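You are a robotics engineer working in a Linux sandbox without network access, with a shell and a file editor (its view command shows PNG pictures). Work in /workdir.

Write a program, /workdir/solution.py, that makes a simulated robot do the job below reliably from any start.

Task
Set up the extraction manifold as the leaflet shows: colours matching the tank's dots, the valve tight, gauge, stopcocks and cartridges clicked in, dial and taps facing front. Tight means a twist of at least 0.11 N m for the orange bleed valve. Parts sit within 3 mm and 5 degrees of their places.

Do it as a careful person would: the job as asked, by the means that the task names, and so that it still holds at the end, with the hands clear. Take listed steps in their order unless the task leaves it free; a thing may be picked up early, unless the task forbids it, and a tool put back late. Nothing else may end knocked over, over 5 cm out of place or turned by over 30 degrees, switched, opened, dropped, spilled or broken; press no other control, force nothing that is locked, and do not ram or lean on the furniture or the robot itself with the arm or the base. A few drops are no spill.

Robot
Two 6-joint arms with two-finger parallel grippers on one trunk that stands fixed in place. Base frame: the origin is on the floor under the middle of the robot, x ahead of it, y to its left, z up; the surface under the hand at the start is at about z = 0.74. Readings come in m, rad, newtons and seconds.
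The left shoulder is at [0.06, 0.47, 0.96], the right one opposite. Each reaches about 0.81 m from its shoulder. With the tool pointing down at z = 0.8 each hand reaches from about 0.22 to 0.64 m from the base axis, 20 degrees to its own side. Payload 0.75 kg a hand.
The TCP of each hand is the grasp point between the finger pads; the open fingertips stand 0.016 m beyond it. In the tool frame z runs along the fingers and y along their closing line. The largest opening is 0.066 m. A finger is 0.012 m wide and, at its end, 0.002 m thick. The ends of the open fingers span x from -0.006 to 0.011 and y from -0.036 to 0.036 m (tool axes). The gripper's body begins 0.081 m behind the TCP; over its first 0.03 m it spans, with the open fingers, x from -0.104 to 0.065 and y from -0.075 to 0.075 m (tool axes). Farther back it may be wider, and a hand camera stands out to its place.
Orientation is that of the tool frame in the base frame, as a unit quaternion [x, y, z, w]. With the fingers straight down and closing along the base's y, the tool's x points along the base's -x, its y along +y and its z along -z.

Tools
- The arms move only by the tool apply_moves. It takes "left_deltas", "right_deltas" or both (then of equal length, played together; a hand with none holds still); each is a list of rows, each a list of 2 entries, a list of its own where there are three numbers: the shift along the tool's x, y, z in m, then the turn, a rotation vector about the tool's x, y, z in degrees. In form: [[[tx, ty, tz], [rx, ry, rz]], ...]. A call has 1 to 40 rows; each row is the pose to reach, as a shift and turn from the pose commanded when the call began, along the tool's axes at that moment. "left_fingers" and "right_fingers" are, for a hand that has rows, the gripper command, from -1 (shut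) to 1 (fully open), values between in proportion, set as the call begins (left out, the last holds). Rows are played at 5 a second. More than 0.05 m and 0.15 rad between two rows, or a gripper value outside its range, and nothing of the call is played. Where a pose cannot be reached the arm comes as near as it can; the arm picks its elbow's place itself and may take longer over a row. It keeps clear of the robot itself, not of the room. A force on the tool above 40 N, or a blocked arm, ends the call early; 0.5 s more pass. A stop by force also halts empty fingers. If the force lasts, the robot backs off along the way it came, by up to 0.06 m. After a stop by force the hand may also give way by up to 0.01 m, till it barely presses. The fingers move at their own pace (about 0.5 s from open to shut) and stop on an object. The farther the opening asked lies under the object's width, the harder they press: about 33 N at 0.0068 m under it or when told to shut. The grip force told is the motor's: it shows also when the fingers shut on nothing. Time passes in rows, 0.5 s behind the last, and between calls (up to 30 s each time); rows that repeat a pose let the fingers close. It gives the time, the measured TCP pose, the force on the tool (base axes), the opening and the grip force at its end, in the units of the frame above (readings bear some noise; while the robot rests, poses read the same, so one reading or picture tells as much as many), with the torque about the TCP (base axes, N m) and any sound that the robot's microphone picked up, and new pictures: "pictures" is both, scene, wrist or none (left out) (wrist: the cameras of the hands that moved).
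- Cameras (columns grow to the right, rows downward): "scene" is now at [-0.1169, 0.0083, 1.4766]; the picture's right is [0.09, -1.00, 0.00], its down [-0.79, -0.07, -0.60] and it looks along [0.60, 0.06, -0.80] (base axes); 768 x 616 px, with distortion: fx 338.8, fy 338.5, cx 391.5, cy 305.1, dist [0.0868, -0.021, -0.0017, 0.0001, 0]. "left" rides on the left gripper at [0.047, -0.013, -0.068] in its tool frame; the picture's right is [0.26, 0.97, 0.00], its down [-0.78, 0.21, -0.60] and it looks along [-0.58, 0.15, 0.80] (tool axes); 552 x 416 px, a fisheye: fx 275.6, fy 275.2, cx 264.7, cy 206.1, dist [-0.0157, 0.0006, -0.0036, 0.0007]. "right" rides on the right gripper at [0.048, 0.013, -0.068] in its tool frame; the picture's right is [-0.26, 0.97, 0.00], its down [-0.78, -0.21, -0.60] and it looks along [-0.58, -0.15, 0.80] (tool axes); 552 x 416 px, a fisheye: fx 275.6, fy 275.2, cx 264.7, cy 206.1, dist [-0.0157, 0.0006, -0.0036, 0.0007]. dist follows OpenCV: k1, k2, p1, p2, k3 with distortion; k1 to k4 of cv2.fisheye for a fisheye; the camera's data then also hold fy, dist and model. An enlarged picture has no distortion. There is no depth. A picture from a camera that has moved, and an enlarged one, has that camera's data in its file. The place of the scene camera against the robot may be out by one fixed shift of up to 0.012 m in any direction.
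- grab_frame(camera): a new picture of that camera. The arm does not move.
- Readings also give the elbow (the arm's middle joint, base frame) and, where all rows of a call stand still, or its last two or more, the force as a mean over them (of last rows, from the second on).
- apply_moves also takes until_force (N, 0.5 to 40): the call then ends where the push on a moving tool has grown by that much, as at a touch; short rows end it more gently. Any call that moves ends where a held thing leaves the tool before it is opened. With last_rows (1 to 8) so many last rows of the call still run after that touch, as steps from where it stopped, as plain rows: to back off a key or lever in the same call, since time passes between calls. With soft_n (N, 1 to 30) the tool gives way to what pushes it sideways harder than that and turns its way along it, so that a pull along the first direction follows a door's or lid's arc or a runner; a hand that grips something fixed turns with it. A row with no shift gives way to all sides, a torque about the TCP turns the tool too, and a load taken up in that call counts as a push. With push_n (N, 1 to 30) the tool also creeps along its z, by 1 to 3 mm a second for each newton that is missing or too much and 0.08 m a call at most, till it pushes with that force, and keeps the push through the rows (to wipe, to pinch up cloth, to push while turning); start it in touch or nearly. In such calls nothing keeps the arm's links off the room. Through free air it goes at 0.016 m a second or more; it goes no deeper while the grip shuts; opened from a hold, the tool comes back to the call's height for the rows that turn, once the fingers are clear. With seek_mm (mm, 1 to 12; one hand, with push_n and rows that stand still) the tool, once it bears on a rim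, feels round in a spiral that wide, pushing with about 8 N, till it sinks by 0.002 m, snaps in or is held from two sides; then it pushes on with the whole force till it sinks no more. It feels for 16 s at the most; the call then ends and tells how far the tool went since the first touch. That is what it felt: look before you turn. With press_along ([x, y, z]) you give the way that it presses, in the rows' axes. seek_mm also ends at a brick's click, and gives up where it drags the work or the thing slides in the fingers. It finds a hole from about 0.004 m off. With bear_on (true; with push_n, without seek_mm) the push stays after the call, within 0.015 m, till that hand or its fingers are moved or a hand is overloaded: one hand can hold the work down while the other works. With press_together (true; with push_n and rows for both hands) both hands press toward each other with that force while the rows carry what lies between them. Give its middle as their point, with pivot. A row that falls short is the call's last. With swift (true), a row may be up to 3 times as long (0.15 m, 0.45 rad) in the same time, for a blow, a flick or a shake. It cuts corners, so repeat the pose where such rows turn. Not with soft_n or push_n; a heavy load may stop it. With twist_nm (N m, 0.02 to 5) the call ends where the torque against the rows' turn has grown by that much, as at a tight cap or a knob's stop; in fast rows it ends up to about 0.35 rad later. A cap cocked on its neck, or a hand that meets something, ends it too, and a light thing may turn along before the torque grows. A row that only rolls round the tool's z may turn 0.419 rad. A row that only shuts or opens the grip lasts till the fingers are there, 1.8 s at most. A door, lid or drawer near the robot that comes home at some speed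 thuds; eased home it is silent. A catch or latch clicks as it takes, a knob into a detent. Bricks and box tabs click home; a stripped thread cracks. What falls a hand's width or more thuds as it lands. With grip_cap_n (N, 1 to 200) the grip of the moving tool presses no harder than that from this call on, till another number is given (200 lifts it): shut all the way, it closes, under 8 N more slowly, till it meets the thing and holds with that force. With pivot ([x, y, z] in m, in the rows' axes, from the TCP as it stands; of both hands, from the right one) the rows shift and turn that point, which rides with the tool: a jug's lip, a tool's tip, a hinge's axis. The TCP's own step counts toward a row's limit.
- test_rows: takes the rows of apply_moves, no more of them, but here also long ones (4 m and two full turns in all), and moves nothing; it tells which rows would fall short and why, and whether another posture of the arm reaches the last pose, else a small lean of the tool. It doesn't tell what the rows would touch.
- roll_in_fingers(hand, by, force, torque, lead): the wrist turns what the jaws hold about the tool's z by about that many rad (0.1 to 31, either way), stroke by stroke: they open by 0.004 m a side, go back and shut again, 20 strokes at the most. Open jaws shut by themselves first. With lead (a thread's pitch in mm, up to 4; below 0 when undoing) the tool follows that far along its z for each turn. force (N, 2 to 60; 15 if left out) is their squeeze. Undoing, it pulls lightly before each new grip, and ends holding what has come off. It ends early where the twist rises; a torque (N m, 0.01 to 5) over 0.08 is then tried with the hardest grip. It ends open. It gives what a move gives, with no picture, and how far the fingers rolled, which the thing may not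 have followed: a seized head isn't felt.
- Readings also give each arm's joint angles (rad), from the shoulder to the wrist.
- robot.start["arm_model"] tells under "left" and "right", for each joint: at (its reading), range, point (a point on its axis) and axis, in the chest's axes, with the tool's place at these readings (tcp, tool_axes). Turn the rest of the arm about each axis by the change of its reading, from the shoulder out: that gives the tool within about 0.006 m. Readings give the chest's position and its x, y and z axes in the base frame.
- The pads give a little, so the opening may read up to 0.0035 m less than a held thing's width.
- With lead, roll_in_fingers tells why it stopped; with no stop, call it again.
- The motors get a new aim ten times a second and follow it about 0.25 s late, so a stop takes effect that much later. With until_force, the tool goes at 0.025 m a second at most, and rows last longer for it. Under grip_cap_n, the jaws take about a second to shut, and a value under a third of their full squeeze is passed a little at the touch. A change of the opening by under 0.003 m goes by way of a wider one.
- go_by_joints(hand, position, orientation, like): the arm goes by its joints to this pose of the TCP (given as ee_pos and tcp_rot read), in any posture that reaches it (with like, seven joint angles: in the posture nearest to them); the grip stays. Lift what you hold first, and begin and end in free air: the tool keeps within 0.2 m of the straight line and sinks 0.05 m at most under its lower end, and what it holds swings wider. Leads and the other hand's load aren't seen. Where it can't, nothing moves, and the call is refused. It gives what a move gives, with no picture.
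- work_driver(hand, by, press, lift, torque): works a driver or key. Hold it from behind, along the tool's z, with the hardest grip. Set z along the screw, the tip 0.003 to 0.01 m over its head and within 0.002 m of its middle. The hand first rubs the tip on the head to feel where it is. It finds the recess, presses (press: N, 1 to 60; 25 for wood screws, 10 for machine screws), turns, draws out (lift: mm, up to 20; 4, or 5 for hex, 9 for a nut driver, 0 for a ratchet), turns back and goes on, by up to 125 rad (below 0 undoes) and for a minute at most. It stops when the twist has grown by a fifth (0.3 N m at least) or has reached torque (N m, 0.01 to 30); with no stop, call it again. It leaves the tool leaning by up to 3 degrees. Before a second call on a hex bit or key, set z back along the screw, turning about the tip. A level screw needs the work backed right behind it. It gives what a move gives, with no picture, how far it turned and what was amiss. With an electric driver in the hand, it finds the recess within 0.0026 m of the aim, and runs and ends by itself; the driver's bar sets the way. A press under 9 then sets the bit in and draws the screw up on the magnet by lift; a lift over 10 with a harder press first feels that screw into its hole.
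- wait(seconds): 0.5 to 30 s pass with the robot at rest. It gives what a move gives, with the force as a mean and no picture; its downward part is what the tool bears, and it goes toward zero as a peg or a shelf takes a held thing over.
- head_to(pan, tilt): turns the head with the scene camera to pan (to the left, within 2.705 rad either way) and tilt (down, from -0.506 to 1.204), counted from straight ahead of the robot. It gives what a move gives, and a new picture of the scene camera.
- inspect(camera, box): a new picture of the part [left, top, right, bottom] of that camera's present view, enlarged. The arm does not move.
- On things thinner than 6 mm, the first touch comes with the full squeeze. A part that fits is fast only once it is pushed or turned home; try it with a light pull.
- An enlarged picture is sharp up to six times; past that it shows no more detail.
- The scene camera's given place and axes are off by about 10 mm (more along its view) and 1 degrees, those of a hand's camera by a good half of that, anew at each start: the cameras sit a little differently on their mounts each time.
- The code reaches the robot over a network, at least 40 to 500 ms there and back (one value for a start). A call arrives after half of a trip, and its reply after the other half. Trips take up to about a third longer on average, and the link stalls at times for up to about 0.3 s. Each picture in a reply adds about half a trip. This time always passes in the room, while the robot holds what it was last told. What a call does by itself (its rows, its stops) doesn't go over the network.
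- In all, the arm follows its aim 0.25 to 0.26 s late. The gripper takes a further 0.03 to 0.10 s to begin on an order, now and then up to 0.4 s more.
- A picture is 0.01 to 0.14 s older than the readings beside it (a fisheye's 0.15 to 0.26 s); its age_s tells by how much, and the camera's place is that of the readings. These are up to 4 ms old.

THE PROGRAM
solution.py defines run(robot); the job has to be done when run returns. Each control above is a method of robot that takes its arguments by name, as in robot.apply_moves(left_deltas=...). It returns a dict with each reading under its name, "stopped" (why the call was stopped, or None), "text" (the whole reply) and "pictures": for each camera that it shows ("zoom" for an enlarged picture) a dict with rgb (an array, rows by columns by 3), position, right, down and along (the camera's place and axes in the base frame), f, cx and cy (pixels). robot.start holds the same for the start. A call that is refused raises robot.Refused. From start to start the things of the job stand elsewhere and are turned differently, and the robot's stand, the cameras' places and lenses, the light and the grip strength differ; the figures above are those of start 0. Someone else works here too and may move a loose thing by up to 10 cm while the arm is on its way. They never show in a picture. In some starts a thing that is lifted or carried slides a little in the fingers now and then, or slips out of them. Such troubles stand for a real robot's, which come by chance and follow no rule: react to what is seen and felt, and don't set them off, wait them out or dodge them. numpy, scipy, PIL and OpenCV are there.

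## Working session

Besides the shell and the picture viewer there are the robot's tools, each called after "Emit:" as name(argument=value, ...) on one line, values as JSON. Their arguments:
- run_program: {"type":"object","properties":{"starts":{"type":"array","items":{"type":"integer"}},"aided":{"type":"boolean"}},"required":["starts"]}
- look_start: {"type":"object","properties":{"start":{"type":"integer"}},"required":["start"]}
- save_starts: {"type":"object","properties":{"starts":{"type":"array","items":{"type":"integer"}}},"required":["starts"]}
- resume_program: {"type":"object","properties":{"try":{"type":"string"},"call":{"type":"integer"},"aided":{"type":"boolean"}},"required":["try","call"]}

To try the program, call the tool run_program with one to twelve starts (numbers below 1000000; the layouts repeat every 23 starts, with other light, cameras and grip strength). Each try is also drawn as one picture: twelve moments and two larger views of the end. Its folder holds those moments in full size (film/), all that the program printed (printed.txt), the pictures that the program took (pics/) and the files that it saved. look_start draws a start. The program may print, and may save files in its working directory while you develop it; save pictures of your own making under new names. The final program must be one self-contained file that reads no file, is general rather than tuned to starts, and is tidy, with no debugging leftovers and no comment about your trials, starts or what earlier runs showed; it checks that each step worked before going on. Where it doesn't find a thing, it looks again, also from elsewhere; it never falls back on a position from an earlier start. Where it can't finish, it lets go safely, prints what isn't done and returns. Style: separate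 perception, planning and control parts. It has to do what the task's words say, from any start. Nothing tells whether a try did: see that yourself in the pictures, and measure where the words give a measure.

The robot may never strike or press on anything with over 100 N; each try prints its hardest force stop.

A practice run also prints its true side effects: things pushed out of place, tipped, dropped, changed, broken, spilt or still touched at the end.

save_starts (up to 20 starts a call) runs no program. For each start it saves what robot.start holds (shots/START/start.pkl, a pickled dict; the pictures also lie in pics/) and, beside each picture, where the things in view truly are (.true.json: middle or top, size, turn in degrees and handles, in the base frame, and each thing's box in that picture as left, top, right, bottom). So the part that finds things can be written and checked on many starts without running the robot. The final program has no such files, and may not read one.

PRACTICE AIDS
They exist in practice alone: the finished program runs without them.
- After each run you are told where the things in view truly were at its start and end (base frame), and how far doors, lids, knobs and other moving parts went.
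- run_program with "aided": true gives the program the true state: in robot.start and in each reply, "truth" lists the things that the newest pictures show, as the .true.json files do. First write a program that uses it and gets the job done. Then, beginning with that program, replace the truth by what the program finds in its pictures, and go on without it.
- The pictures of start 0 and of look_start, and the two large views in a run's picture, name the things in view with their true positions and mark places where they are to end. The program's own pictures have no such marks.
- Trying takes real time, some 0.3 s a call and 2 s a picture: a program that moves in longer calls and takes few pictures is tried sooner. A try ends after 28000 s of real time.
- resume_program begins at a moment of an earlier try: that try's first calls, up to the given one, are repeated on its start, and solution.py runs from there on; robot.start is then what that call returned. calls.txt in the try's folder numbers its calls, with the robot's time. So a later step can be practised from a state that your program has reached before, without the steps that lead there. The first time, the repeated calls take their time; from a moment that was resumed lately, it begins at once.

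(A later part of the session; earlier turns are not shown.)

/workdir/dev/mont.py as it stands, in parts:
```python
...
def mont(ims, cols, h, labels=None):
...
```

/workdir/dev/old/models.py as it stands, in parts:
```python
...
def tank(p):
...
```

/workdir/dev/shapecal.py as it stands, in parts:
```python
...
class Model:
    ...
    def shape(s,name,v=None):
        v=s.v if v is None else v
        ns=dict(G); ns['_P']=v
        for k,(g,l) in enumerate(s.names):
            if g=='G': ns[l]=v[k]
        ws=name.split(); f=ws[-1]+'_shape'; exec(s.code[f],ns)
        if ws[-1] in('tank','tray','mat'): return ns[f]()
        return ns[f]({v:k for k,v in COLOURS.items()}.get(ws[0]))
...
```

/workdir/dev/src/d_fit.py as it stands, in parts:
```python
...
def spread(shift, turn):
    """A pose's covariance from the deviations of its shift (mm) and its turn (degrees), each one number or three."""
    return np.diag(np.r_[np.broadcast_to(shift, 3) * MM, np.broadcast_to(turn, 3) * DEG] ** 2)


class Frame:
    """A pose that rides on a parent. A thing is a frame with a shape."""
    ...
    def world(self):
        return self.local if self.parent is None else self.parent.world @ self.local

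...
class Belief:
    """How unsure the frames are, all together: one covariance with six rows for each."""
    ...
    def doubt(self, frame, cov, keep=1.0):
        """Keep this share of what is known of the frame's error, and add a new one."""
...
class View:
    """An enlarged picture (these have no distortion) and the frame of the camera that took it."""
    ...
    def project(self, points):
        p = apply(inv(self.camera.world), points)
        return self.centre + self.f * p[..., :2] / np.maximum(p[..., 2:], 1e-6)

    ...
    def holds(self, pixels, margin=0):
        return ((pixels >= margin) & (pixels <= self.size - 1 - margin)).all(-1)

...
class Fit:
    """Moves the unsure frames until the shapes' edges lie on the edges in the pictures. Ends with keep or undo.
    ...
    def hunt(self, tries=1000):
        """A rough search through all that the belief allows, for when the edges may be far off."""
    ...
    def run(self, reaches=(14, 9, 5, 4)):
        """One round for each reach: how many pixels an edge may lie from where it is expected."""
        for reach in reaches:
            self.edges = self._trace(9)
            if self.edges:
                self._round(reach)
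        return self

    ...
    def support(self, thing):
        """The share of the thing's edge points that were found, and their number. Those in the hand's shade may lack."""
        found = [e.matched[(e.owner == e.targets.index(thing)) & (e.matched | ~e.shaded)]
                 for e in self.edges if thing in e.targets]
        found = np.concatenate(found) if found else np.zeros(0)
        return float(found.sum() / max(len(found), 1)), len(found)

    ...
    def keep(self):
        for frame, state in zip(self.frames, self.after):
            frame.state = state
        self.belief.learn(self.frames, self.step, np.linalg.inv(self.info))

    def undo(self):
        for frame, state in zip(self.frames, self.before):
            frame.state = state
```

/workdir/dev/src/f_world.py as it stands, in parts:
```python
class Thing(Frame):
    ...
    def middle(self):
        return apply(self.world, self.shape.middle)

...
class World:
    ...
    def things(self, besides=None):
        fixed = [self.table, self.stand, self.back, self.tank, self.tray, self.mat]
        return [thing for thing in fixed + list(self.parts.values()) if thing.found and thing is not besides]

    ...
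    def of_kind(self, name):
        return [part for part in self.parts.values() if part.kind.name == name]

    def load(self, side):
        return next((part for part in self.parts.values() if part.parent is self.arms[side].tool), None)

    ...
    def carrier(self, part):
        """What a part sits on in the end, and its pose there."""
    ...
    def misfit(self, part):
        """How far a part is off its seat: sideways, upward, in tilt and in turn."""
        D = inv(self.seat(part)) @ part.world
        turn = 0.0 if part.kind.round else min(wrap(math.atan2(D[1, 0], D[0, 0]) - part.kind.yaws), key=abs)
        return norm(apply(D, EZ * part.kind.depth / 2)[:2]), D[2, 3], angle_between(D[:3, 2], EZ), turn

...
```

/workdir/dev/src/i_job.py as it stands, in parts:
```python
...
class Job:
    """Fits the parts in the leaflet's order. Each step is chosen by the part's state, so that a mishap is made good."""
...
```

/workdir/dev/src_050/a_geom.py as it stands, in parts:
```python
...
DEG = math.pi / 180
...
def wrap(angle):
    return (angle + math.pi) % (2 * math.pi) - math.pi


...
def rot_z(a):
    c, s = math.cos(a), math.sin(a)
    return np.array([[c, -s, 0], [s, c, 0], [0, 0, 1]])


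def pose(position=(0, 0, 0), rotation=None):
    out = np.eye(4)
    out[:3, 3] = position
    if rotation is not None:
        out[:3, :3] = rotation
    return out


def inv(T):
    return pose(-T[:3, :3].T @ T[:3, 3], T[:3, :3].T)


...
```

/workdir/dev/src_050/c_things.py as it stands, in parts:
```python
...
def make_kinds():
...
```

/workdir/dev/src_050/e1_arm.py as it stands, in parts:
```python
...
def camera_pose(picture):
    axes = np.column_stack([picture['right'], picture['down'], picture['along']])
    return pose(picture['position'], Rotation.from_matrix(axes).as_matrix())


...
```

```bash
cd /workdir && ls runs/048_start12 | grep -v "^v[0-9]\|^view" | tr '\n' ' '; cat dev/fake.py | head -30; cat > dev/t_tap.py <<'E'
import sys; sys.path.insert(0,'/workdir/dev')
from fake import *
kinds=make_kinds(); allerr=[]
for d in sorted(glob.glob('/workdir/runs/04[3468]*')):
    fs=sorted(glob.glob(d+'/view*.pkl'))
    if not fs: continue
    v=pickle.load(open(fs[-1],'rb'))
    if not v['scene'] or v['targets'][0]!='lid': continue
    w=pickle.load(open('/workdir/mosaics/world4.pkl','rb'))
    for (kk,c),p in w.parts.items(): p.kind=kinds[kk]; p.shape=p.kind.shape(c)
    for t in w.things():
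        if t.name in v['things']: t.state,t.parent=v['things'][t.name],None
    view=View(dict(rgb=v['image'],f=v['f'],cx=v['centre'][0]+.5,cy=v['centre'][1]+.5),Frame(v['cam']))
    tr={t['name']:t for t in v['truth'] or []}; out=[]
    for p in w.of_kind('stopcock'):
        T=p.state.copy(); yaw0=math.atan2(T[1,0],T[0,0])/DEG
        t=[t for n,t in tr.items() if n.startswith(p.name.split()[0]) and 'stopcock' in n]
        ref=wrap((t[0]['yaw']+90)*DEG)/DEG if t else yaw0; es=[]
        for start in (-7,0,7):
            b=Belief(); p.state=T@pose(rotation=rot_z(start*DEG)); b.doubt(p,spread(0.4,(0.7,0.7,8)))
            f=Fit(b,[(view,[p])],w.things()).hunt().run(); es.append(math.atan2(p.world[1,0],p.world[0,0])/DEG-ref)
        allerr.append(es)
        out.append('%4.1f %4.1f %4.1f (s%.1f n%d b%.1f)'%(*es,math.sqrt(np.linalg.inv(f.info)[5,5])/DEG,f.support(p)[1],yaw0-ref)); p.state=T
    print(os.path.basename(d)[4:],'T' if tr else '-','f%d'%v['f'],' | '.join(out))
a=np.array(allerr); print(a.mean(0),a.std(0))
E
OPENBLAS_NUM_THREADS=1 python3 dev/t_tap.py
```

```text
calls.txt dumps.txt film.png gauge.pkl log.txt printed.txt solution.py valve.pkl """Offline scene camera from mosaics."""
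exec(open('/workdir/dev/lib.py').read())
KS=[14,37,38,41,60,64,76,78,102,73,117,120,47,49,50,53,56,79,0,24,2,3,4,5,29,7,31,32,33,34]
class FakeRobot:
    class Refused(Exception): pass
    def __init__(s,k):
        m=s.m=pickle.load(open('/workdir/mosaics/%d.pkl'%k,'rb')); s.start=m['start']; s.whole=m['whole']; s.truth=m['truth']; s.n=0
        w=s.whole; s.K=np.array([[w['f'],0,w['cx']-.5],[0,w['fy'],w['cy']-.5],[0,0,1]]); s.F=w['f']*6
        a,b=s.undist([[0,0],[768,616]]); lo=np.array([-1.05,-.62]); hi=np.array([1.05,.62]); s.c=-lo*s.F; size=((hi-lo)*s.F).astype(int)
        fn='/tmp/big%d.npy'%k
        if os.path.exists(fn): s.big=np.load(fn); return
        Kn=np.array([[s.F,0,s.c[0]],[0,s.F,s.c[1]],[0,0,1]])
        mx,my=cv2.initUndistortRectifyMap(s.K,w['dist'],None,Kn,tuple(size),cv2.CV_32FC1); big=cv2.remap(w['rgb'],mx,my,cv2.INTER_CUBIC)
        for t in m['tiles']:
            im=cv2.imdecode(t['rgb'],1); q=s.F/t['f']; A=np.array([[q,0,s.c[0]-q*(t['cx']-.5)],[0,q,s.c[1]-q*(t['cy']-.5)]])
            mask=np.zeros(im.shape[:2],np.uint8); mask[6:-6,6:-6]=1
            wi=cv2.warpAffine(im,A,tuple(size),flags=cv2.INTER_CUBIC); wm=cv2.warpAffine(mask,A,tuple(size),flags=cv2.INTER_NEAREST)>0; big[wm]=wi[wm]
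        s.big=big; np.save(fn,big)
    def undist(s,px): return cv2.undistortPoints(np.array(px,float).reshape(-1,1,2)-.5,s.K,s.whole['dist']).reshape(-1,2)
    def inspect(s,camera,box):
        s.n+=1; l,t,r,b=box; xm,ym=(l+r)/2,(t+b)/2
        p=s.undist([[l,ym],[r,ym],[xm,t],[xm,b]]); lo=np.array([p[0,0],p[2,1]]); hi=np.array([p[1,0],p[3,1]])
        f=min(768/(hi-lo)[0],616/(hi-lo)[1],s.F*1.02); size=((hi-lo)*f).round().astype(int); c=-lo*f
        q=f/s.F; src=s.big if q>.7 else cv2.GaussianBlur(s.big,(0,0),.35/q)
        im=cv2.warpAffine(src,np.array([[q,0,c[0]-.5-q*s.c[0]],[0,q,c[1]-.5-q*s.c[1]]]),tuple(size),flags=cv2.INTER_LINEAR)
        return dict(text='',pictures=dict(zoom=dict({k:s.whole[k] for k in ('position','right','down','along')},rgb=im,f=f,cx=c[0],cy=c[1])))
def part_of(w,name):
    ws=name.split(); col={v:k for k,v in COLOURS.items()}.get(ws[0]); return w.parts.get((ws[-1],col))
def fake_world(k):
    r=FakeRobot(k); link=Link(r); w=World(link)
start102 T f1834 -0.4  0.0  0.4 (s1.9 n17 b0.5) | -0.4  0.5  0.8 (s1.6 n19 b0.8) | -0.1  0.4  0.9 (s2.1 n19 b0.3) | -0.2  0.4  0.8 (s2.2 n14 b-0.2)
start103 T f1715  0.0  0.4  0.9 (s1.9 n17 b0.3) | -0.4  0.2  0.5 (s2.0 n17 b0.7) |  0.5  0.8  1.2 (s1.8 n15 b0.1) |  0.1  0.5  0.9 (s1.9 n15 b-0.2)
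start70 T f1692 -0.8 -0.5 -0.1 (s1.7 n17 b-0.0) | -0.4  0.1  0.5 (s1.9 n17 b-0.3) | -0.8 -0.5  3.1 (s1.9 n17 b-0.4) | -2.7 -1.3  0.1 (s1.9 n15 b-0.9)
start73 T f1783  0.3  0.7  1.1 (s1.9 n19 b0.9) | -0.4  0.0  0.4 (s1.9 n17 b0.0) |  0.0  0.5  1.0 (s2.0 n17 b0.5) |  0.3  0.8  1.2 (s2.1 n17 b-0.1)
start75 T f1780 -4.7  0.5  1.2 (s2.8 n13 b0.3) | -0.7  1.1  0.7 (s2.0 n17 b-0.1) | -0.2  0.1  0.5 (s1.6 n18 b-0.5) | -0.9 -0.4  0.1 (s1.7 n16 b-0.7)
start76 T f1747 -6.6 -0.6  0.5 (s2.7 n15 b-1.5) | -1.4 -0.9 -0.4 (s2.0 n16 b-0.6) | -1.1 -0.8 -0.4 (s1.7 n18 b-0.8) | -2.7 -2.2 -1.8 (s1.8 n17 b-1.6)
start78 T f1821  0.2  0.6  1.0 (s1.9 n17 b1.1) | -0.6 -0.1  0.3 (s1.9 n16 b0.1) | -0.6  0.0 -0.1 (s1.8 n17 b0.0) | -0.1  0.3  0.8 (s2.0 n19 b-0.1)
start12 - f1788  0.0  0.3  0.6 (s1.6 n17 b0.0) | -1.1 -0.9 -0.4 (s1.6 n16 b0.0) | -0.7 -0.2  0.4 (s2.2 n16 b0.0) | -1.1 -0.5  0.4 (s2.9 n15 b0.0)
start13 - f1782 -0.2  0.1  0.5 (s1.9 n17 b0.0) | -0.4  0.0  0.4 (s1.9 n17 b0.0) | -0.2  0.1  0.6 (s2.0 n17 b0.0) | -0.6  0.0  0.6 (s2.2 n19 b0.0)
start15 - f1864 -0.9 -0.6 -0.2 (s1.9 n17 b0.0) | -0.7 -0.3  0.1 (s1.9 n17 b0.0) | -1.0 -0.1  0.7 (s2.1 n17 b0.0) |  0.1  0.5  0.9 (s2.0 n20 b0.0)
start16 - f1878 -0.0  0.3  0.8 (s1.8 n19 b0.0) | -0.0  0.3  0.7 (s1.8 n18 b0.0) | -0.1  0.5  1.1 (s2.2 n14 b0.0) |  4.3  4.8  4.8 (s1.7 n14 b0.0)
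start17 - f1940 -0.4  0.0  0.4 (s1.9 n17 b0.0) | -0.5 -0.1  0.2 (s1.9 n17 b0.0) |  0.6  1.0  1.3 (s2.0 n19 b0.0) |  0.4  1.0  1.3 (s2.1 n17 b0.0)
start18 - f1897 -0.7 -0.2  0.2 (s2.0 n20 b0.0) |  0.0  0.5  0.9 (s1.9 n17 b0.0) | -1.2 -0.4  0.4 (s2.6 n17 b0.0) | -0.2  0.1  0.6 (s1.9 n17 b0.0)
start19 - f1756  0.3  0.6  1.0 (s1.6 n16 b0.0) | -0.2  0.1  0.4 (s1.6 n17 b0.0) | -0.2  0.3  0.9 (s2.2 n16 b0.0) | -0.1  0.7  1.6 (s2.9 n13 b0.0)
[-0.5299  0.1595  0.6617] [1.3349 0.8581 0.8436]
```

```bash
cd /workdir && cat > dev/t_tap2.py <<'E'
import sys; sys.path.insert(0,'/workdir/dev')
from fake import *
kinds=make_kinds(); run,ref,lo=sys.argv[1],sys.argv[2],int(sys.argv[3])
v=pickle.load(open(sorted(glob.glob('/workdir/runs/%s/view*.pkl'%ref))[-1],'rb'))
d='/workdir/runs/%s/pics/'%run
fs=[f for f in sorted(glob.glob(d+'*_zoom.png'),key=lambda f:int(os.path.basename(f).split('_')[0])) if int(os.path.basename(f).split('_')[0])>=lo and json.load(open(f[:-3]+'json'))['position'][2]>1.3]
def pic(f): return dict(json.load(open(f[:-3]+'json')),rgb=cv2.imread(f)[:,:,::-1])
w=pickle.load(open('/workdir/mosaics/world4.pkl','rb'))
for (kk,c),p in w.parts.items(): p.kind=kinds[kk]; p.shape=p.kind.shape(c); p.found=True
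w.tank.state=v['things']['tank']; b=w.belief=Belief(); b.doubt(w.tank,spread((3,3,.3),(.1,.1,3)))
for n in Job.ORDER:
    for p in w.of_kind(n): c,l=w.carrier(p); p.state,p.parent=l,c
lid=w.parts['lid',None]; b.doubt(lid,spread(.8,.3))
P=pic(fs[-1]); cam=Frame(camera_pose(P)); b.doubt(cam,spread((9,9,18),.7))
view=View(P,cam,np.ones(3)*1.1); f=Fit(b,[(view,[lid,w.tank])],w.things()).hunt(3000).run(); f.keep(); print(f.support(lid),f.support(w.tank))
ims=[]
for fn in fs:
    view=View(pic(fn),cam,np.ones(3)*1.1); out=[]
    f=Fit(b,[(view,[lid])],w.things()).run(); 
    if f.support(lid)[1]<20: f.undo(); continue
    for p in w.of_kind('stopcock'):
        b2=Belief(); T=p.state.copy(); b2.doubt(p,spread(0.4,(0.7,0.7,8)))
        g=Fit(b2,[(view,[p])],w.things()).hunt().run(); s=g.support(p); out.append('%5.1f (%.2f/%d)'%(w.misfit(p)[3]/DEG,*s) if s[1]>5 and s[0]>.6 else '       -       '); g.undo()
    print(os.path.basename(fn),'lid %.2f/%d'%f.support(lid),' | '.join(out))
    c=view.project(w.parts['stopcock',BLUE].middle()).astype(int)
    if view.holds(c,50): ims.append((os.path.basename(fn)[:4],cv2.imread(fn)[c[1]-50:c[1]+50,c[0]-45:c[0]+45]))
    f.undo()
cv2.imwrite('/tmp/m.png',mont([i for _,i in ims],7,220,[n for n,_ in ims]))
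E
OPENBLAS_NUM_THREADS=1 python3 dev/t_tap2.py 050_start83 048_start14 1005; grep -n "snap\|pop" runs/050_start83/calls.txt | head -3; sed -n '1010,1012p' runs/050_start83/calls.txt | cut -c1-200
```

```text
(0.8835978835978836, 189) (0.8829787234042553, 94)
1010_zoom.png lid 0.76/177  -1.5 (0.78/18) |   1.3 (0.83/18) |   0.2 (0.80/20) |        -       
1016_zoom.png lid 0.73/180  -0.0 (0.78/18) |   1.3 (0.83/18) |   0.7 (0.80/20) |        -       
1024_zoom.png lid 0.87/185   0.5 (0.88/16) |   0.6 (0.89/18) |  -0.1 (0.79/19) |   4.9 (0.76/17)
1043_zoom.png lid 0.14/175        -        |        -        |        -        |        -       
1049_zoom.png lid 0.07/173        -        |        -        |        -        |        -       
1058_zoom.png lid 0.05/173        -        |        -        |        -        |        -       
1064_zoom.png lid 0.06/174        -        |        -        |        -        |        -       
1082_zoom.png lid 0.10/174   0.0 (0.94/18) |        -        |        -        |        -       
1096_zoom.png lid 0.47/177        -        |        -        |  -0.2 (0.79/19) |   5.4 (0.82/17)
1107_zoom.png lid 0.86/176  -1.8 (0.89/19) |   0.7 (0.84/19) |  -0.0 (0.81/21) |   5.0 (0.74/19)
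1110_zoom.png lid 0.86/190   0.3 (0.89/18) |   0.4 (0.83/18) |  -0.2 (0.79/19) |   5.1 (0.76/17)
1111_zoom.png lid 0.83/99  -2.1 (0.82/11) |        -        |        -        |        -       
1112_zoom.png lid 0.66/102        -        |        -        |        -        |        -       
1123_zoom.png lid 0.86/176  -1.8 (0.89/19) |   0.6 (0.79/19) |  -0.0 (0.76/21) |   5.0 (0.74/19)
1126_zoom.png lid 0.86/190   0.5 (0.89/18) |   0.4 (0.83/18) |  -0.2 (0.79/19) |   5.1 (0.76/17)
1127_zoom.png lid 0.84/99  -2.1 (0.82/11) |        -        |        -        |        -       
1128_zoom.png lid 0.74/102        -        |  -0.5 (0.67/12) |        -        |        -       
1138_zoom.png lid 0.86/176  -1.8 (0.89/19) |   0.4 (0.79/19) |  -0.0 (0.81/21) |   5.0 (0.79/19)
1141_zoom.png lid 0.86/190   0.5 (0.89/18) |   0.4 (0.83/18) |  -0.2 (0.79/19) |   5.1 (0.76/17)
1142_zoom.png lid 0.84/99  -2.1 (0.82/11) |  -1.3 (0.64/11) |        -        |        -       
1143_zoom.png lid 0.74/102        -        |  -0.4 (0.67/12) |        -        |        -       
1153_zoom.png lid 0.86/176  -1.8 (0.89/19) |   0.6 (0.84/19) |  -0.1 (0.81/21) |   5.0 (0.79/19)
1156_zoom.png lid 0.86/190   0.3 (0.84/19) |   0.4 (0.83/18) |  -0.2 (0.79/19) |   5.1 (0.76/17)
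1157_zoom.png lid 0.83/99  -2.1 (0.82/11) |        -        |        -        |        -       
1158_zoom.png lid 0.72/102        -        |  -0.5 (0.67/12) |        -        |        -       
1176_zoom.png lid 0.71/191   0.4 (1.00/16) |   1.2 (0.79/19) |        -        |   5.4 (0.82/17)
1182_zoom.png lid 0.69/191   0.6 (1.00/16) |   0.8 (0.79/19) |        -        |   5.6 (0.76/17)
1202_zoom.png lid 0.61/193   0.6 (1.00/16) |   0.0 (0.94/17) |        -        |        -       
1216_zoom.png lid 0.35/192   0.9 (0.93/15) |        -        |        -        |   5.7 (0.72/18)
1227_zoom.png lid 0.84/176  -1.6 (0.89/19) |  -2.5 (0.95/19) |   0.0 (0.81/21) |   5.2 (0.74/19)
1230_zoom.png lid 0.84/191  -1.6 (0.89/19) |   0.5 (0.88/17) |  -0.1 (0.79/19) |   5.6 (0.76/17)
1231_zoom.png lid 0.82/99  -1.0 (0.90/10) |   3.5 (0.82/11) |        -        |        -       
1232_zoom.png lid 0.67/102        -        |  -0.5 (0.77/13) |        -        |        -       
1251_zoom.png lid 0.81/192   0.5 (1.00/16) |   1.0 (1.00/18) |  -0.2 (0.80/20) |   5.6 (0.78/18)
1257_zoom.png lid 0.81/192   0.8 (1.00/16) |   0.6 (1.00/18) |   0.1 (0.80/20) |   5.1 (0.72/18)
1270_zoom.png lid 0.84/194   0.6 (1.00/15) |   0.6 (0.94/18) |  -0.0 (0.89/19) |   5.3 (0.67/18)
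1286_zoom.png lid 0.40/189   0.4 (1.00/16) |        -        |        -        |        -       
1297_zoom.png lid 0.87/176  -2.5 (0.94/18) |   0.9 (1.00/17) |   0.1 (0.90/21) |   5.0 (0.68/19)
1300_zoom.png lid 0.88/189   0.4 (0.89/18) |   0.5 (0.88/17) |  -0.1 (0.89/19) |   5.1 (0.82/17)
1301_zoom.png lid 0.86/99  -2.0 (0.82/11) |   3.5 (0.82/11) |   0.2 (0.67/12) |  -0.4 (0.67/12)
1302_zoom.png lid 0.70/102        -        |  -1.2 (0.67/12) |        -        |        -       
1312_zoom.png lid 0.88/176  -2.5 (0.94/18) |   1.0 (1.00/17) |   0.1 (0.90/21) |   5.0 (0.68/19)
1315_zoom.png lid 0.88/189   0.4 (0.89/18) |   0.5 (0.94/17) |  -0.1 (0.89/19) |   5.1 (0.82/17)
1316_zoom.png lid 0.86/99  -1.9 (0.82/11) |   3.8 (0.91/11) |  -0.0 (0.67/12) |  -0.4 (0.67/12)
1317_zoom.png lid 0.70/102        -        |  -1.2 (0.67/12) |        -        |        -       
1336_zoom.png lid 0.96/178   0.4 (1.00/16) |   0.2 (0.88/17) |  -0.2 (0.89/19) |   5.0 (0.76/17)
1342_zoom.png lid 0.93/178   0.5 (1.00/16) |   0.4 (0.88/17) |  -0.3 (0.94/18) |   4.9 (0.76/17)
1369_zoom.png lid 0.93/178   0.3 (1.00/16) |   0.3 (0.94/17) |  -0.2 (0.94/18) |   4.9 (0.88/17)
1372_zoom.png lid 0.88/189   0.3 (0.89/18) |   0.6 (0.94/17) |  -0.1 (0.89/19) |   5.2 (0.88/17)
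1010 1446.1 s wait
1011 1447.0 s go_by_joints
1012 1448.2 s wait
```

View /tmp/m.png

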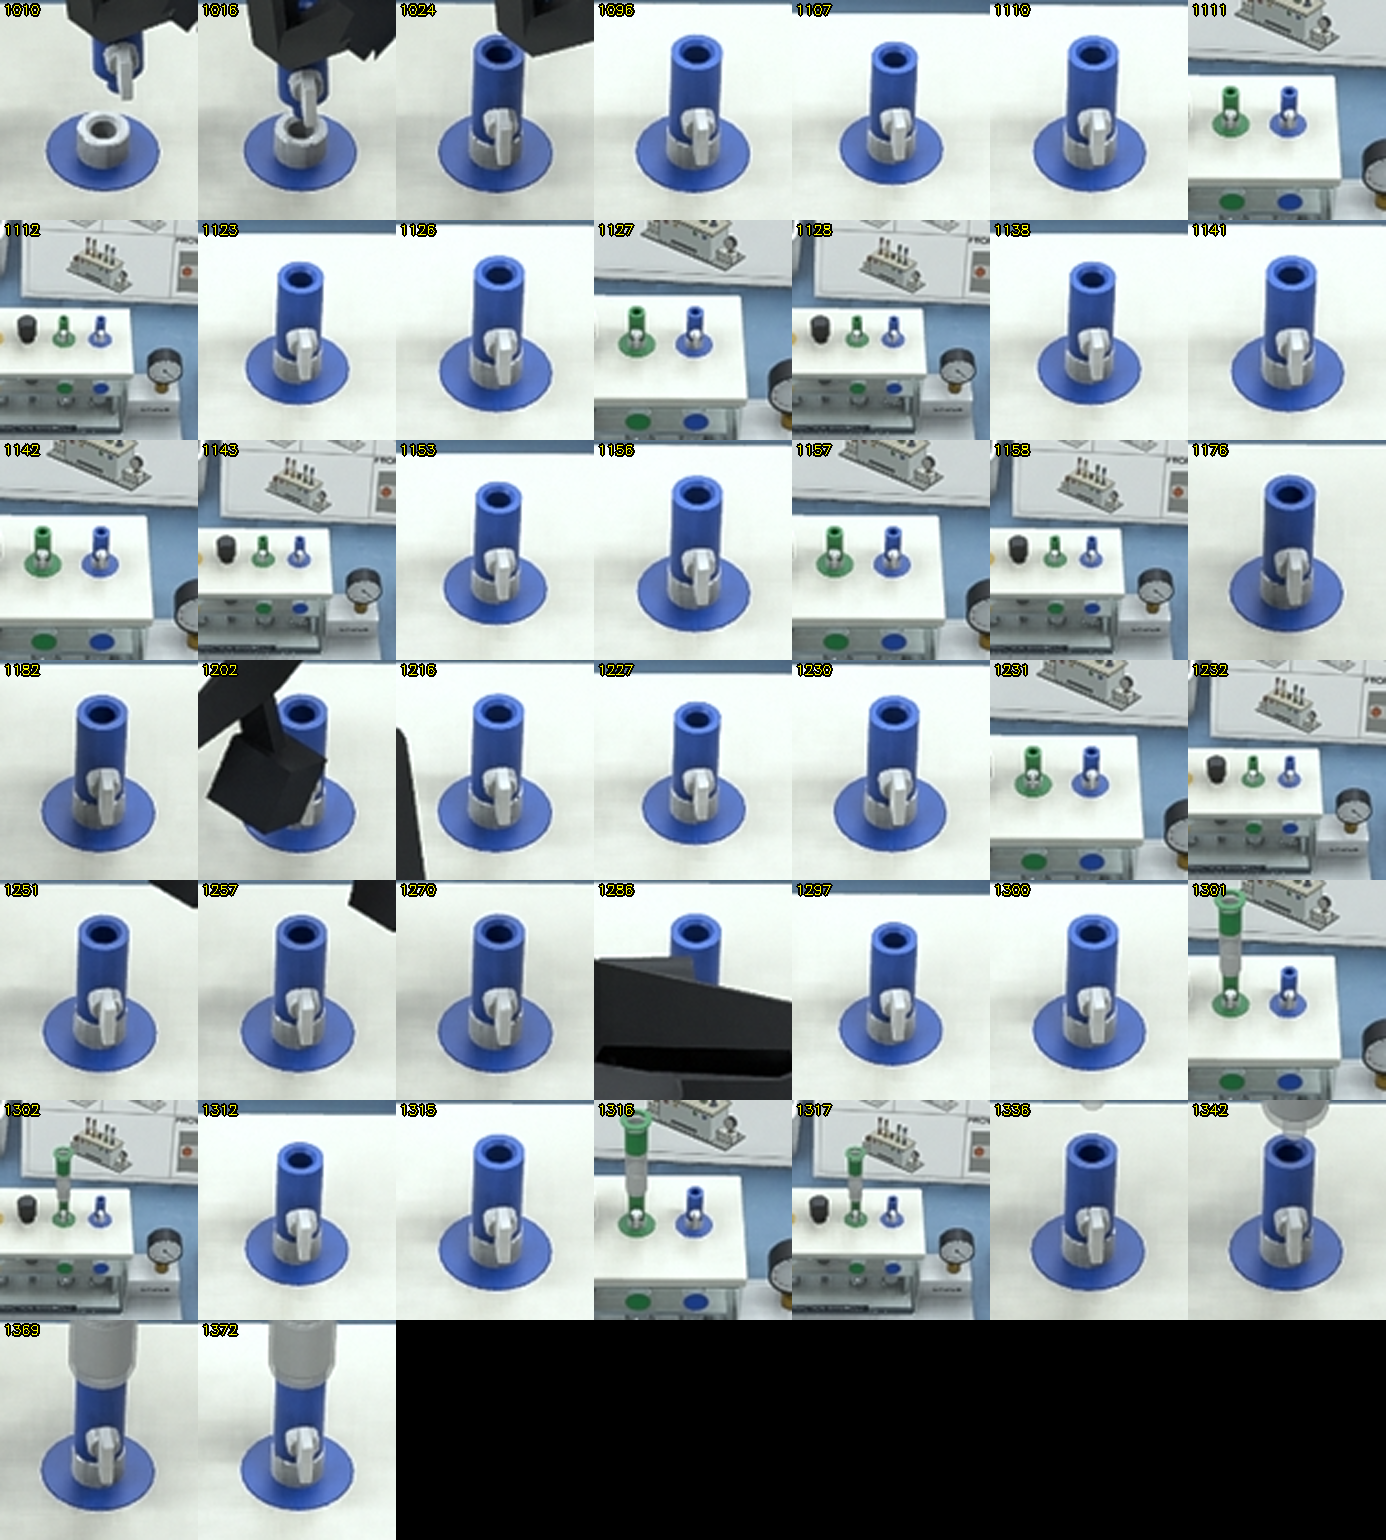

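```bash
cd /workdir && grep -n "def rack_shape" -A22 dev/src/c_things.py; cat > dev/t_rack3.py <<'E'
import sys,glob,pickle,numpy as np,os
for d in sorted(glob.glob('/workdir/runs/04[68]*')):
    out=[];last=None
    for f in sorted(glob.glob(d+'/view*.pkl')):
        v=pickle.load(open(f,'rb')); tr={t['name']:t for t in v['truth'] or []}
        if v['targets'][0]=='lid' and last is not None: break
        if 'rack' not in v['things'] or not v['scene']: continue
        D=np.linalg.inv(v['things']['tank'])@v['things']['rack']; b=D[:2,3]*1000
        if np.hypot(*b)>10 or D[2,3]>0.018: continue
        r=[t for n,t in tr.items() if 'rack' in n]; k=[t for n,t in tr.items() if 'gauge' in n or 'valve' in n]; s=''
        if r and len(k)==2:
            o=(np.array(r[0]['centre'])-(np.array(k[0]['centre'])+k[1]['centre'])/2)[:2]*1000; s='[%.1f,%.1f]'%(o[0]-.4,o[1])
        cur='%s %.1f,%.1f%s'%(v['targets'][0][:2],*b,s)
        if last is None or np.abs(b-last).max()>.5: out.append(cur); last=b
    print(os.path.basename(d),' | '.join(out),'END',cur)
E
python3 dev/t_rack3.py
```

```text
58:def rack_shape(_):
59-    s = Shape()
60-    s.box((-41, 41), (-105.9, 105.9), (0, RACK_FLOOR), WHITE, TOP_EDGES)
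61-    s.box((-22, 22), (-106, 106), (RACK_TOP - 3, RACK_TOP), WHITE, TOP_EDGES)
62-    for k in (-1, 1):
63-        s.box((-20, 20), (k * 100, k * 103), (RACK_FLOOR, RACK_TOP - 3), UNKNOWN, NO_EDGES)
64-    for y in SEATS.values():
65-        s.post(0, y, (RACK_TOP, RACK_TOP + 0.05), 8.8, HOLE, traced=TOP_EDGES)
66-        s.post(0, y, (RACK_FLOOR, 11), 11.5, UNKNOWN, traced=NO_EDGES)
67-    s.post(0, 0, (RACK_FLOOR, RACK_TOP - 3), 4, UNKNOWN, traced=NO_EDGES)
68-    s.post(0, 0, (RACK_TOP, 87.5), 7.8, BLACK)
69-    return s.done()
70-
71-
72-def lid_shape(_):
73-    s = Shape()
74-    s.box((-43, 43), (-108, 108), (0, LID_SKIRT), UNKNOWN, NO_EDGES)
75-    s.box((-52, 52), (-117.5, 117.5), (LID_SKIRT, LID_PLATE), WHITE, TOP_EDGES)
76-    for colour, y in SEATS.items():
77-        s.post(0, y, (LID_PLATE, LID_PLATE + 0.2), 13.45, colour, traced=TOP_EDGES)
78-        s.post(0, y, (LID_PLATE, LID_PORT), 6.1, WHITE, 3.1)
79-    s.post(0, 0, (LID_PLATE, 25.8), 7.8, BLACK)
80-    s.post(0, 0, (25.8, 43.9), 10.8, BLACK)
046_start102 ra -0.0,-0.9[-0.4,-1.0] | ye 0.3,-0.4[0.6,0.0] | gr 0.8,-0.2[0.6,0.0] | gr 1.4,-0.2[0.6,0.0] | bl 2.5,-0.2[1.6,0.0] END bl 2.5,-0.2[1.6,0.0]
046_start103 ra 0.3,-0.5[0.6,-0.5] | gr 1.0,-0.7[0.6,-0.5] END bl 1.4,-1.1[0.6,-0.5]
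046_start70 ra 0.6,-0.5[0.1,0.0] | ye 0.5,0.1[0.1,0.0] | gr 1.0,0.2[0.1,1.0] END bl 1.3,0.1[0.1,1.0]
046_start72 ra 1.0,0.7[0.6,0.0] | gr 1.6,0.9[1.6,1.0] | bl 2.1,1.0[1.6,1.0] END bl 2.1,1.0[1.6,1.0]
046_start73 ra 1.8,0.4[0.6,-0.0] | bl 2.5,0.6[1.6,-0.0] END re 2.9,0.9[2.6,-0.0]
046_start75 ra 0.9,0.0[1.1,0.0] | gr 1.3,0.6[1.1,0.0] | bl 2.0,0.5[2.1,0.0] | ye 3.1,0.2[3.1,0.0] END re 3.1,0.3[3.1,0.0]
046_start76 ra 1.3,-0.4[1.1,-1.0] | ye 1.6,-1.3[1.1,-1.0] END re 1.7,-1.2[1.1,-1.0]
046_start78 ra 0.9,-0.4[0.1,-0.0] | ye 1.7,-0.4[1.1,-0.0] | bl 1.8,-1.3[1.1,-1.0] | re 2.4,-1.3[1.1,-1.0] END re 2.4,-1.3[1.1,-1.0]
048_start12 ra 0.1,-0.6 | bl 0.7,-0.7 END bl 0.8,-1.2
048_start13 ra 1.0,-0.5 | ye 2.2,-0.7 | re 2.9,-1.2 END re 2.9,-1.2
048_start14 ra 0.5,-0.6 | bl 1.1,-0.9 | ye 1.7,-1.0 END bl 1.6,-0.9
048_start15 ra 1.0,-0.0 | ye 1.8,-0.1 END re 2.3,-0.1
048_start16 ra 1.8,-0.8 | ra 0.7,-0.3 | gr 1.6,-0.5 END bl 2.0,-0.8
048_start17 ra 1.2,-0.1 | gr 2.1,0.0 | bl 2.2,-0.7 | re 2.7,-1.5 END re 2.7,-1.5
048_start18 ra 0.1,0.5 | ye 1.0,0.3 | ye 1.2,-0.4 | re 1.8,-0.4 END re 1.8,-0.4
048_start19 ra 1.2,0.5 | ye 1.4,1.0 | gr 2.1,0.6 END bl 2.4,0.5
```

```bash
cd /workdir && grep -n "\.scale\|'scale'\|shaded\|faces_front\|\.twists" dev/src/*.py dev/x4.py | cut -c1-170; sed -n 5,14p dev/src/b_solid.py; cat dev/ed.py; cat dev/tp; cat dev/t_plan.py | head -30
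```

```text
dev/src/d_fit.py:273:        self.paints, self.scale = paint[1:, keep], view.f / distance[keep]
dev/src/d_fit.py:288:        self.shaded = (self.paints == ROBOT).any(0) & (level.max(1) < 0.25)
dev/src/d_fit.py:394:        offsets, worth, scale = (np.concatenate([getattr(e, n) for e in self.edges]) for n in ('offsets', 'worth', 'scale'))
dev/src/d_fit.py:411:        found = [e.matched[(e.owner == e.targets.index(thing)) & (e.matched | ~e.shaded)]
dev/src/f_world.py:37:        self.shunned, self.failures, self.twists, self.lag = [], 0, 0, 0.0
dev/src/i_job.py:293:    def faces_front(self, part):
dev/src/i_job.py:295:        return abs(self.world.misfit(part)[3]) < self.ASKEW + min(part.twists, 4) * 0.3 * DEG
dev/src/i_job.py:301:        turn = 0.0 if self.faces_front(part) else turn + np.sign(turn) * part.lag
dev/src/i_job.py:308:            part.twists += 1
dev/src/i_job.py:430:        if home and fitter.faces_front(part):

PAINTS = np.arange(17)
(UNKNOWN, RED, YELLOW, GREEN, BLUE, ORANGE, LIT_ORANGE, BRASS, WHITE, BLACK, GLOSSY, GREY, MINT, TABLE, HOLE, GLASS,
 ROBOT) = PAINTS.tolist()
COLOURS = {RED: 'red', YELLOW: 'yellow', GREEN: 'green', BLUE: 'blue'}
VAGUE = (UNKNOWN, HOLE)
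NO_EDGES, TOP_EDGES, ALL_EDGES = range(3)


class Shape:
def sub(f,a,b,n=1):
    s=open('/workdir/dev/src/'+f.removesuffix('.py')+'.py').read(); assert s.count(a)>=1,(f,a); open('/workdir/dev/src/'+f.removesuffix('.py')+'.py','w').write(s.replace(a,b) if n==0 else s.replace(a,b,n))
def between(f,a,b,new):
    p='/workdir/dev/src/'+f.removesuffix('.py')+'.py'; s=open(p).read(); i=s.index(a); j=s.index(b,i); open(p,'w').write(s[:i]+new+s[j:])
#!/bin/bash
cd /workdir; export OPENBLAS_NUM_THREADS=1
python dev/t_plan.py $1 > /tmp/a.txt 2>&1 & python dev/t_plan.py $2 > /tmp/b.txt 2>&1; wait; cat /tmp/a.txt /tmp/b.txt | tr -d '\n' | sed 's/layout/\nlayout/g; s/   / ; /g'
"""Offline: plan the whole job on the saved worlds, assuming each leg works."""
import sys; sys.path.insert(0,'/workdir/dev')
from fake import *
import fake
TANK={0:(.485,.06),1:(.535,-.09),3:(.485,-.09),6:(.485,.06)}
for arg in sys.argv[1:]:
    k,*xy=arg.split(','); k=int(k)
    w=pickle.load(open('/workdir/mosaics/world%d.pkl'%k,'rb')); kinds=make_kinds()
    for (kk,c),p in w.parts.items(): p.kind=kinds[kk]; p.shape=p.kind.shape(c)
    truth=json.load(open(glob.glob('/workdir/shots/%d/pics/*scene*.true.json'%k)[0])); truth=truth if isinstance(truth,list) else truth['things']
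    off=np.mean([np.array(t['centre'])-part_of(w,t['name']).middle() for t in truth if 'collection' in t['name']],0)*[1,1,0]
    if xy: off=np.r_[np.array(xy,float)-w.tank.world[:2,3],0]
    for t in [w.tank,w.tray,w.mat,*w.parts.values()]: t.state=shifted(t.state,off)
    pl=Planner(w); print('layout',k,w.tank.world[:2,3].round(3)); t0=time.process_time()
    for name in os.environ.get('ORDER',' '.join(Job.ORDER)).split():
        line=[]
        for p in pl.order(w.of_kind(name)):
            s=p.name.split()[0][0] if p.colour else ''
            for _ in range(5):
                l=pl.leg(p)
                if l is None: s+=' NONE'; break
                a=w.arms[l.side]; e=lambda T,r:min(a.angles_for(T)[2],a.angles_for(shifted(T,EZ*r))[2]); T=l.spot.place@l.grasp
                s+=' %s%.0f/%.1f/%.1f'%(l.side[0].upper(),angle_between(T[:3,2],-EZ)/DEG,e(p.world@l.grasp,.04),e(T,p.kind.rise if l.spot.final else .04))+('v%.0f'%(l.spot.drop/MM) if l.spot.drop else ''); s+='' if l.spot.final else 'S' if l.spot.carrier else 'T%.0f'%(angle_between(l.spot.place[:3,2],EZ)/DEG); p.state=l.spot.place
                if l.spot.final: s+='ASKEW%.0f'%(step_between(w.seat(p),l.spot.place)[5]/DEG) if l.spot.cost else ''; break
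            p.state=w.seat(p); p.seated=True; line.append(s)
            if name=='valve':
                side,arc=pl.swing(p,34*MM); line.append('swing %d lean %.0f elbow %.2f'%(len(arc),angle_between(arc[0][:3,2],-EZ)/DEG,w.arms[side].angles_for(pose(p.world[:3,3])@arc)[:,2].min()))
        print('  ',name[:5],' |'.join(line),flush=True)
    line=[]
    for p in w.of_kind('cartridge'): p.parent=w.carrier(p)[0]; p.state=w.carrier(p)[1]
```

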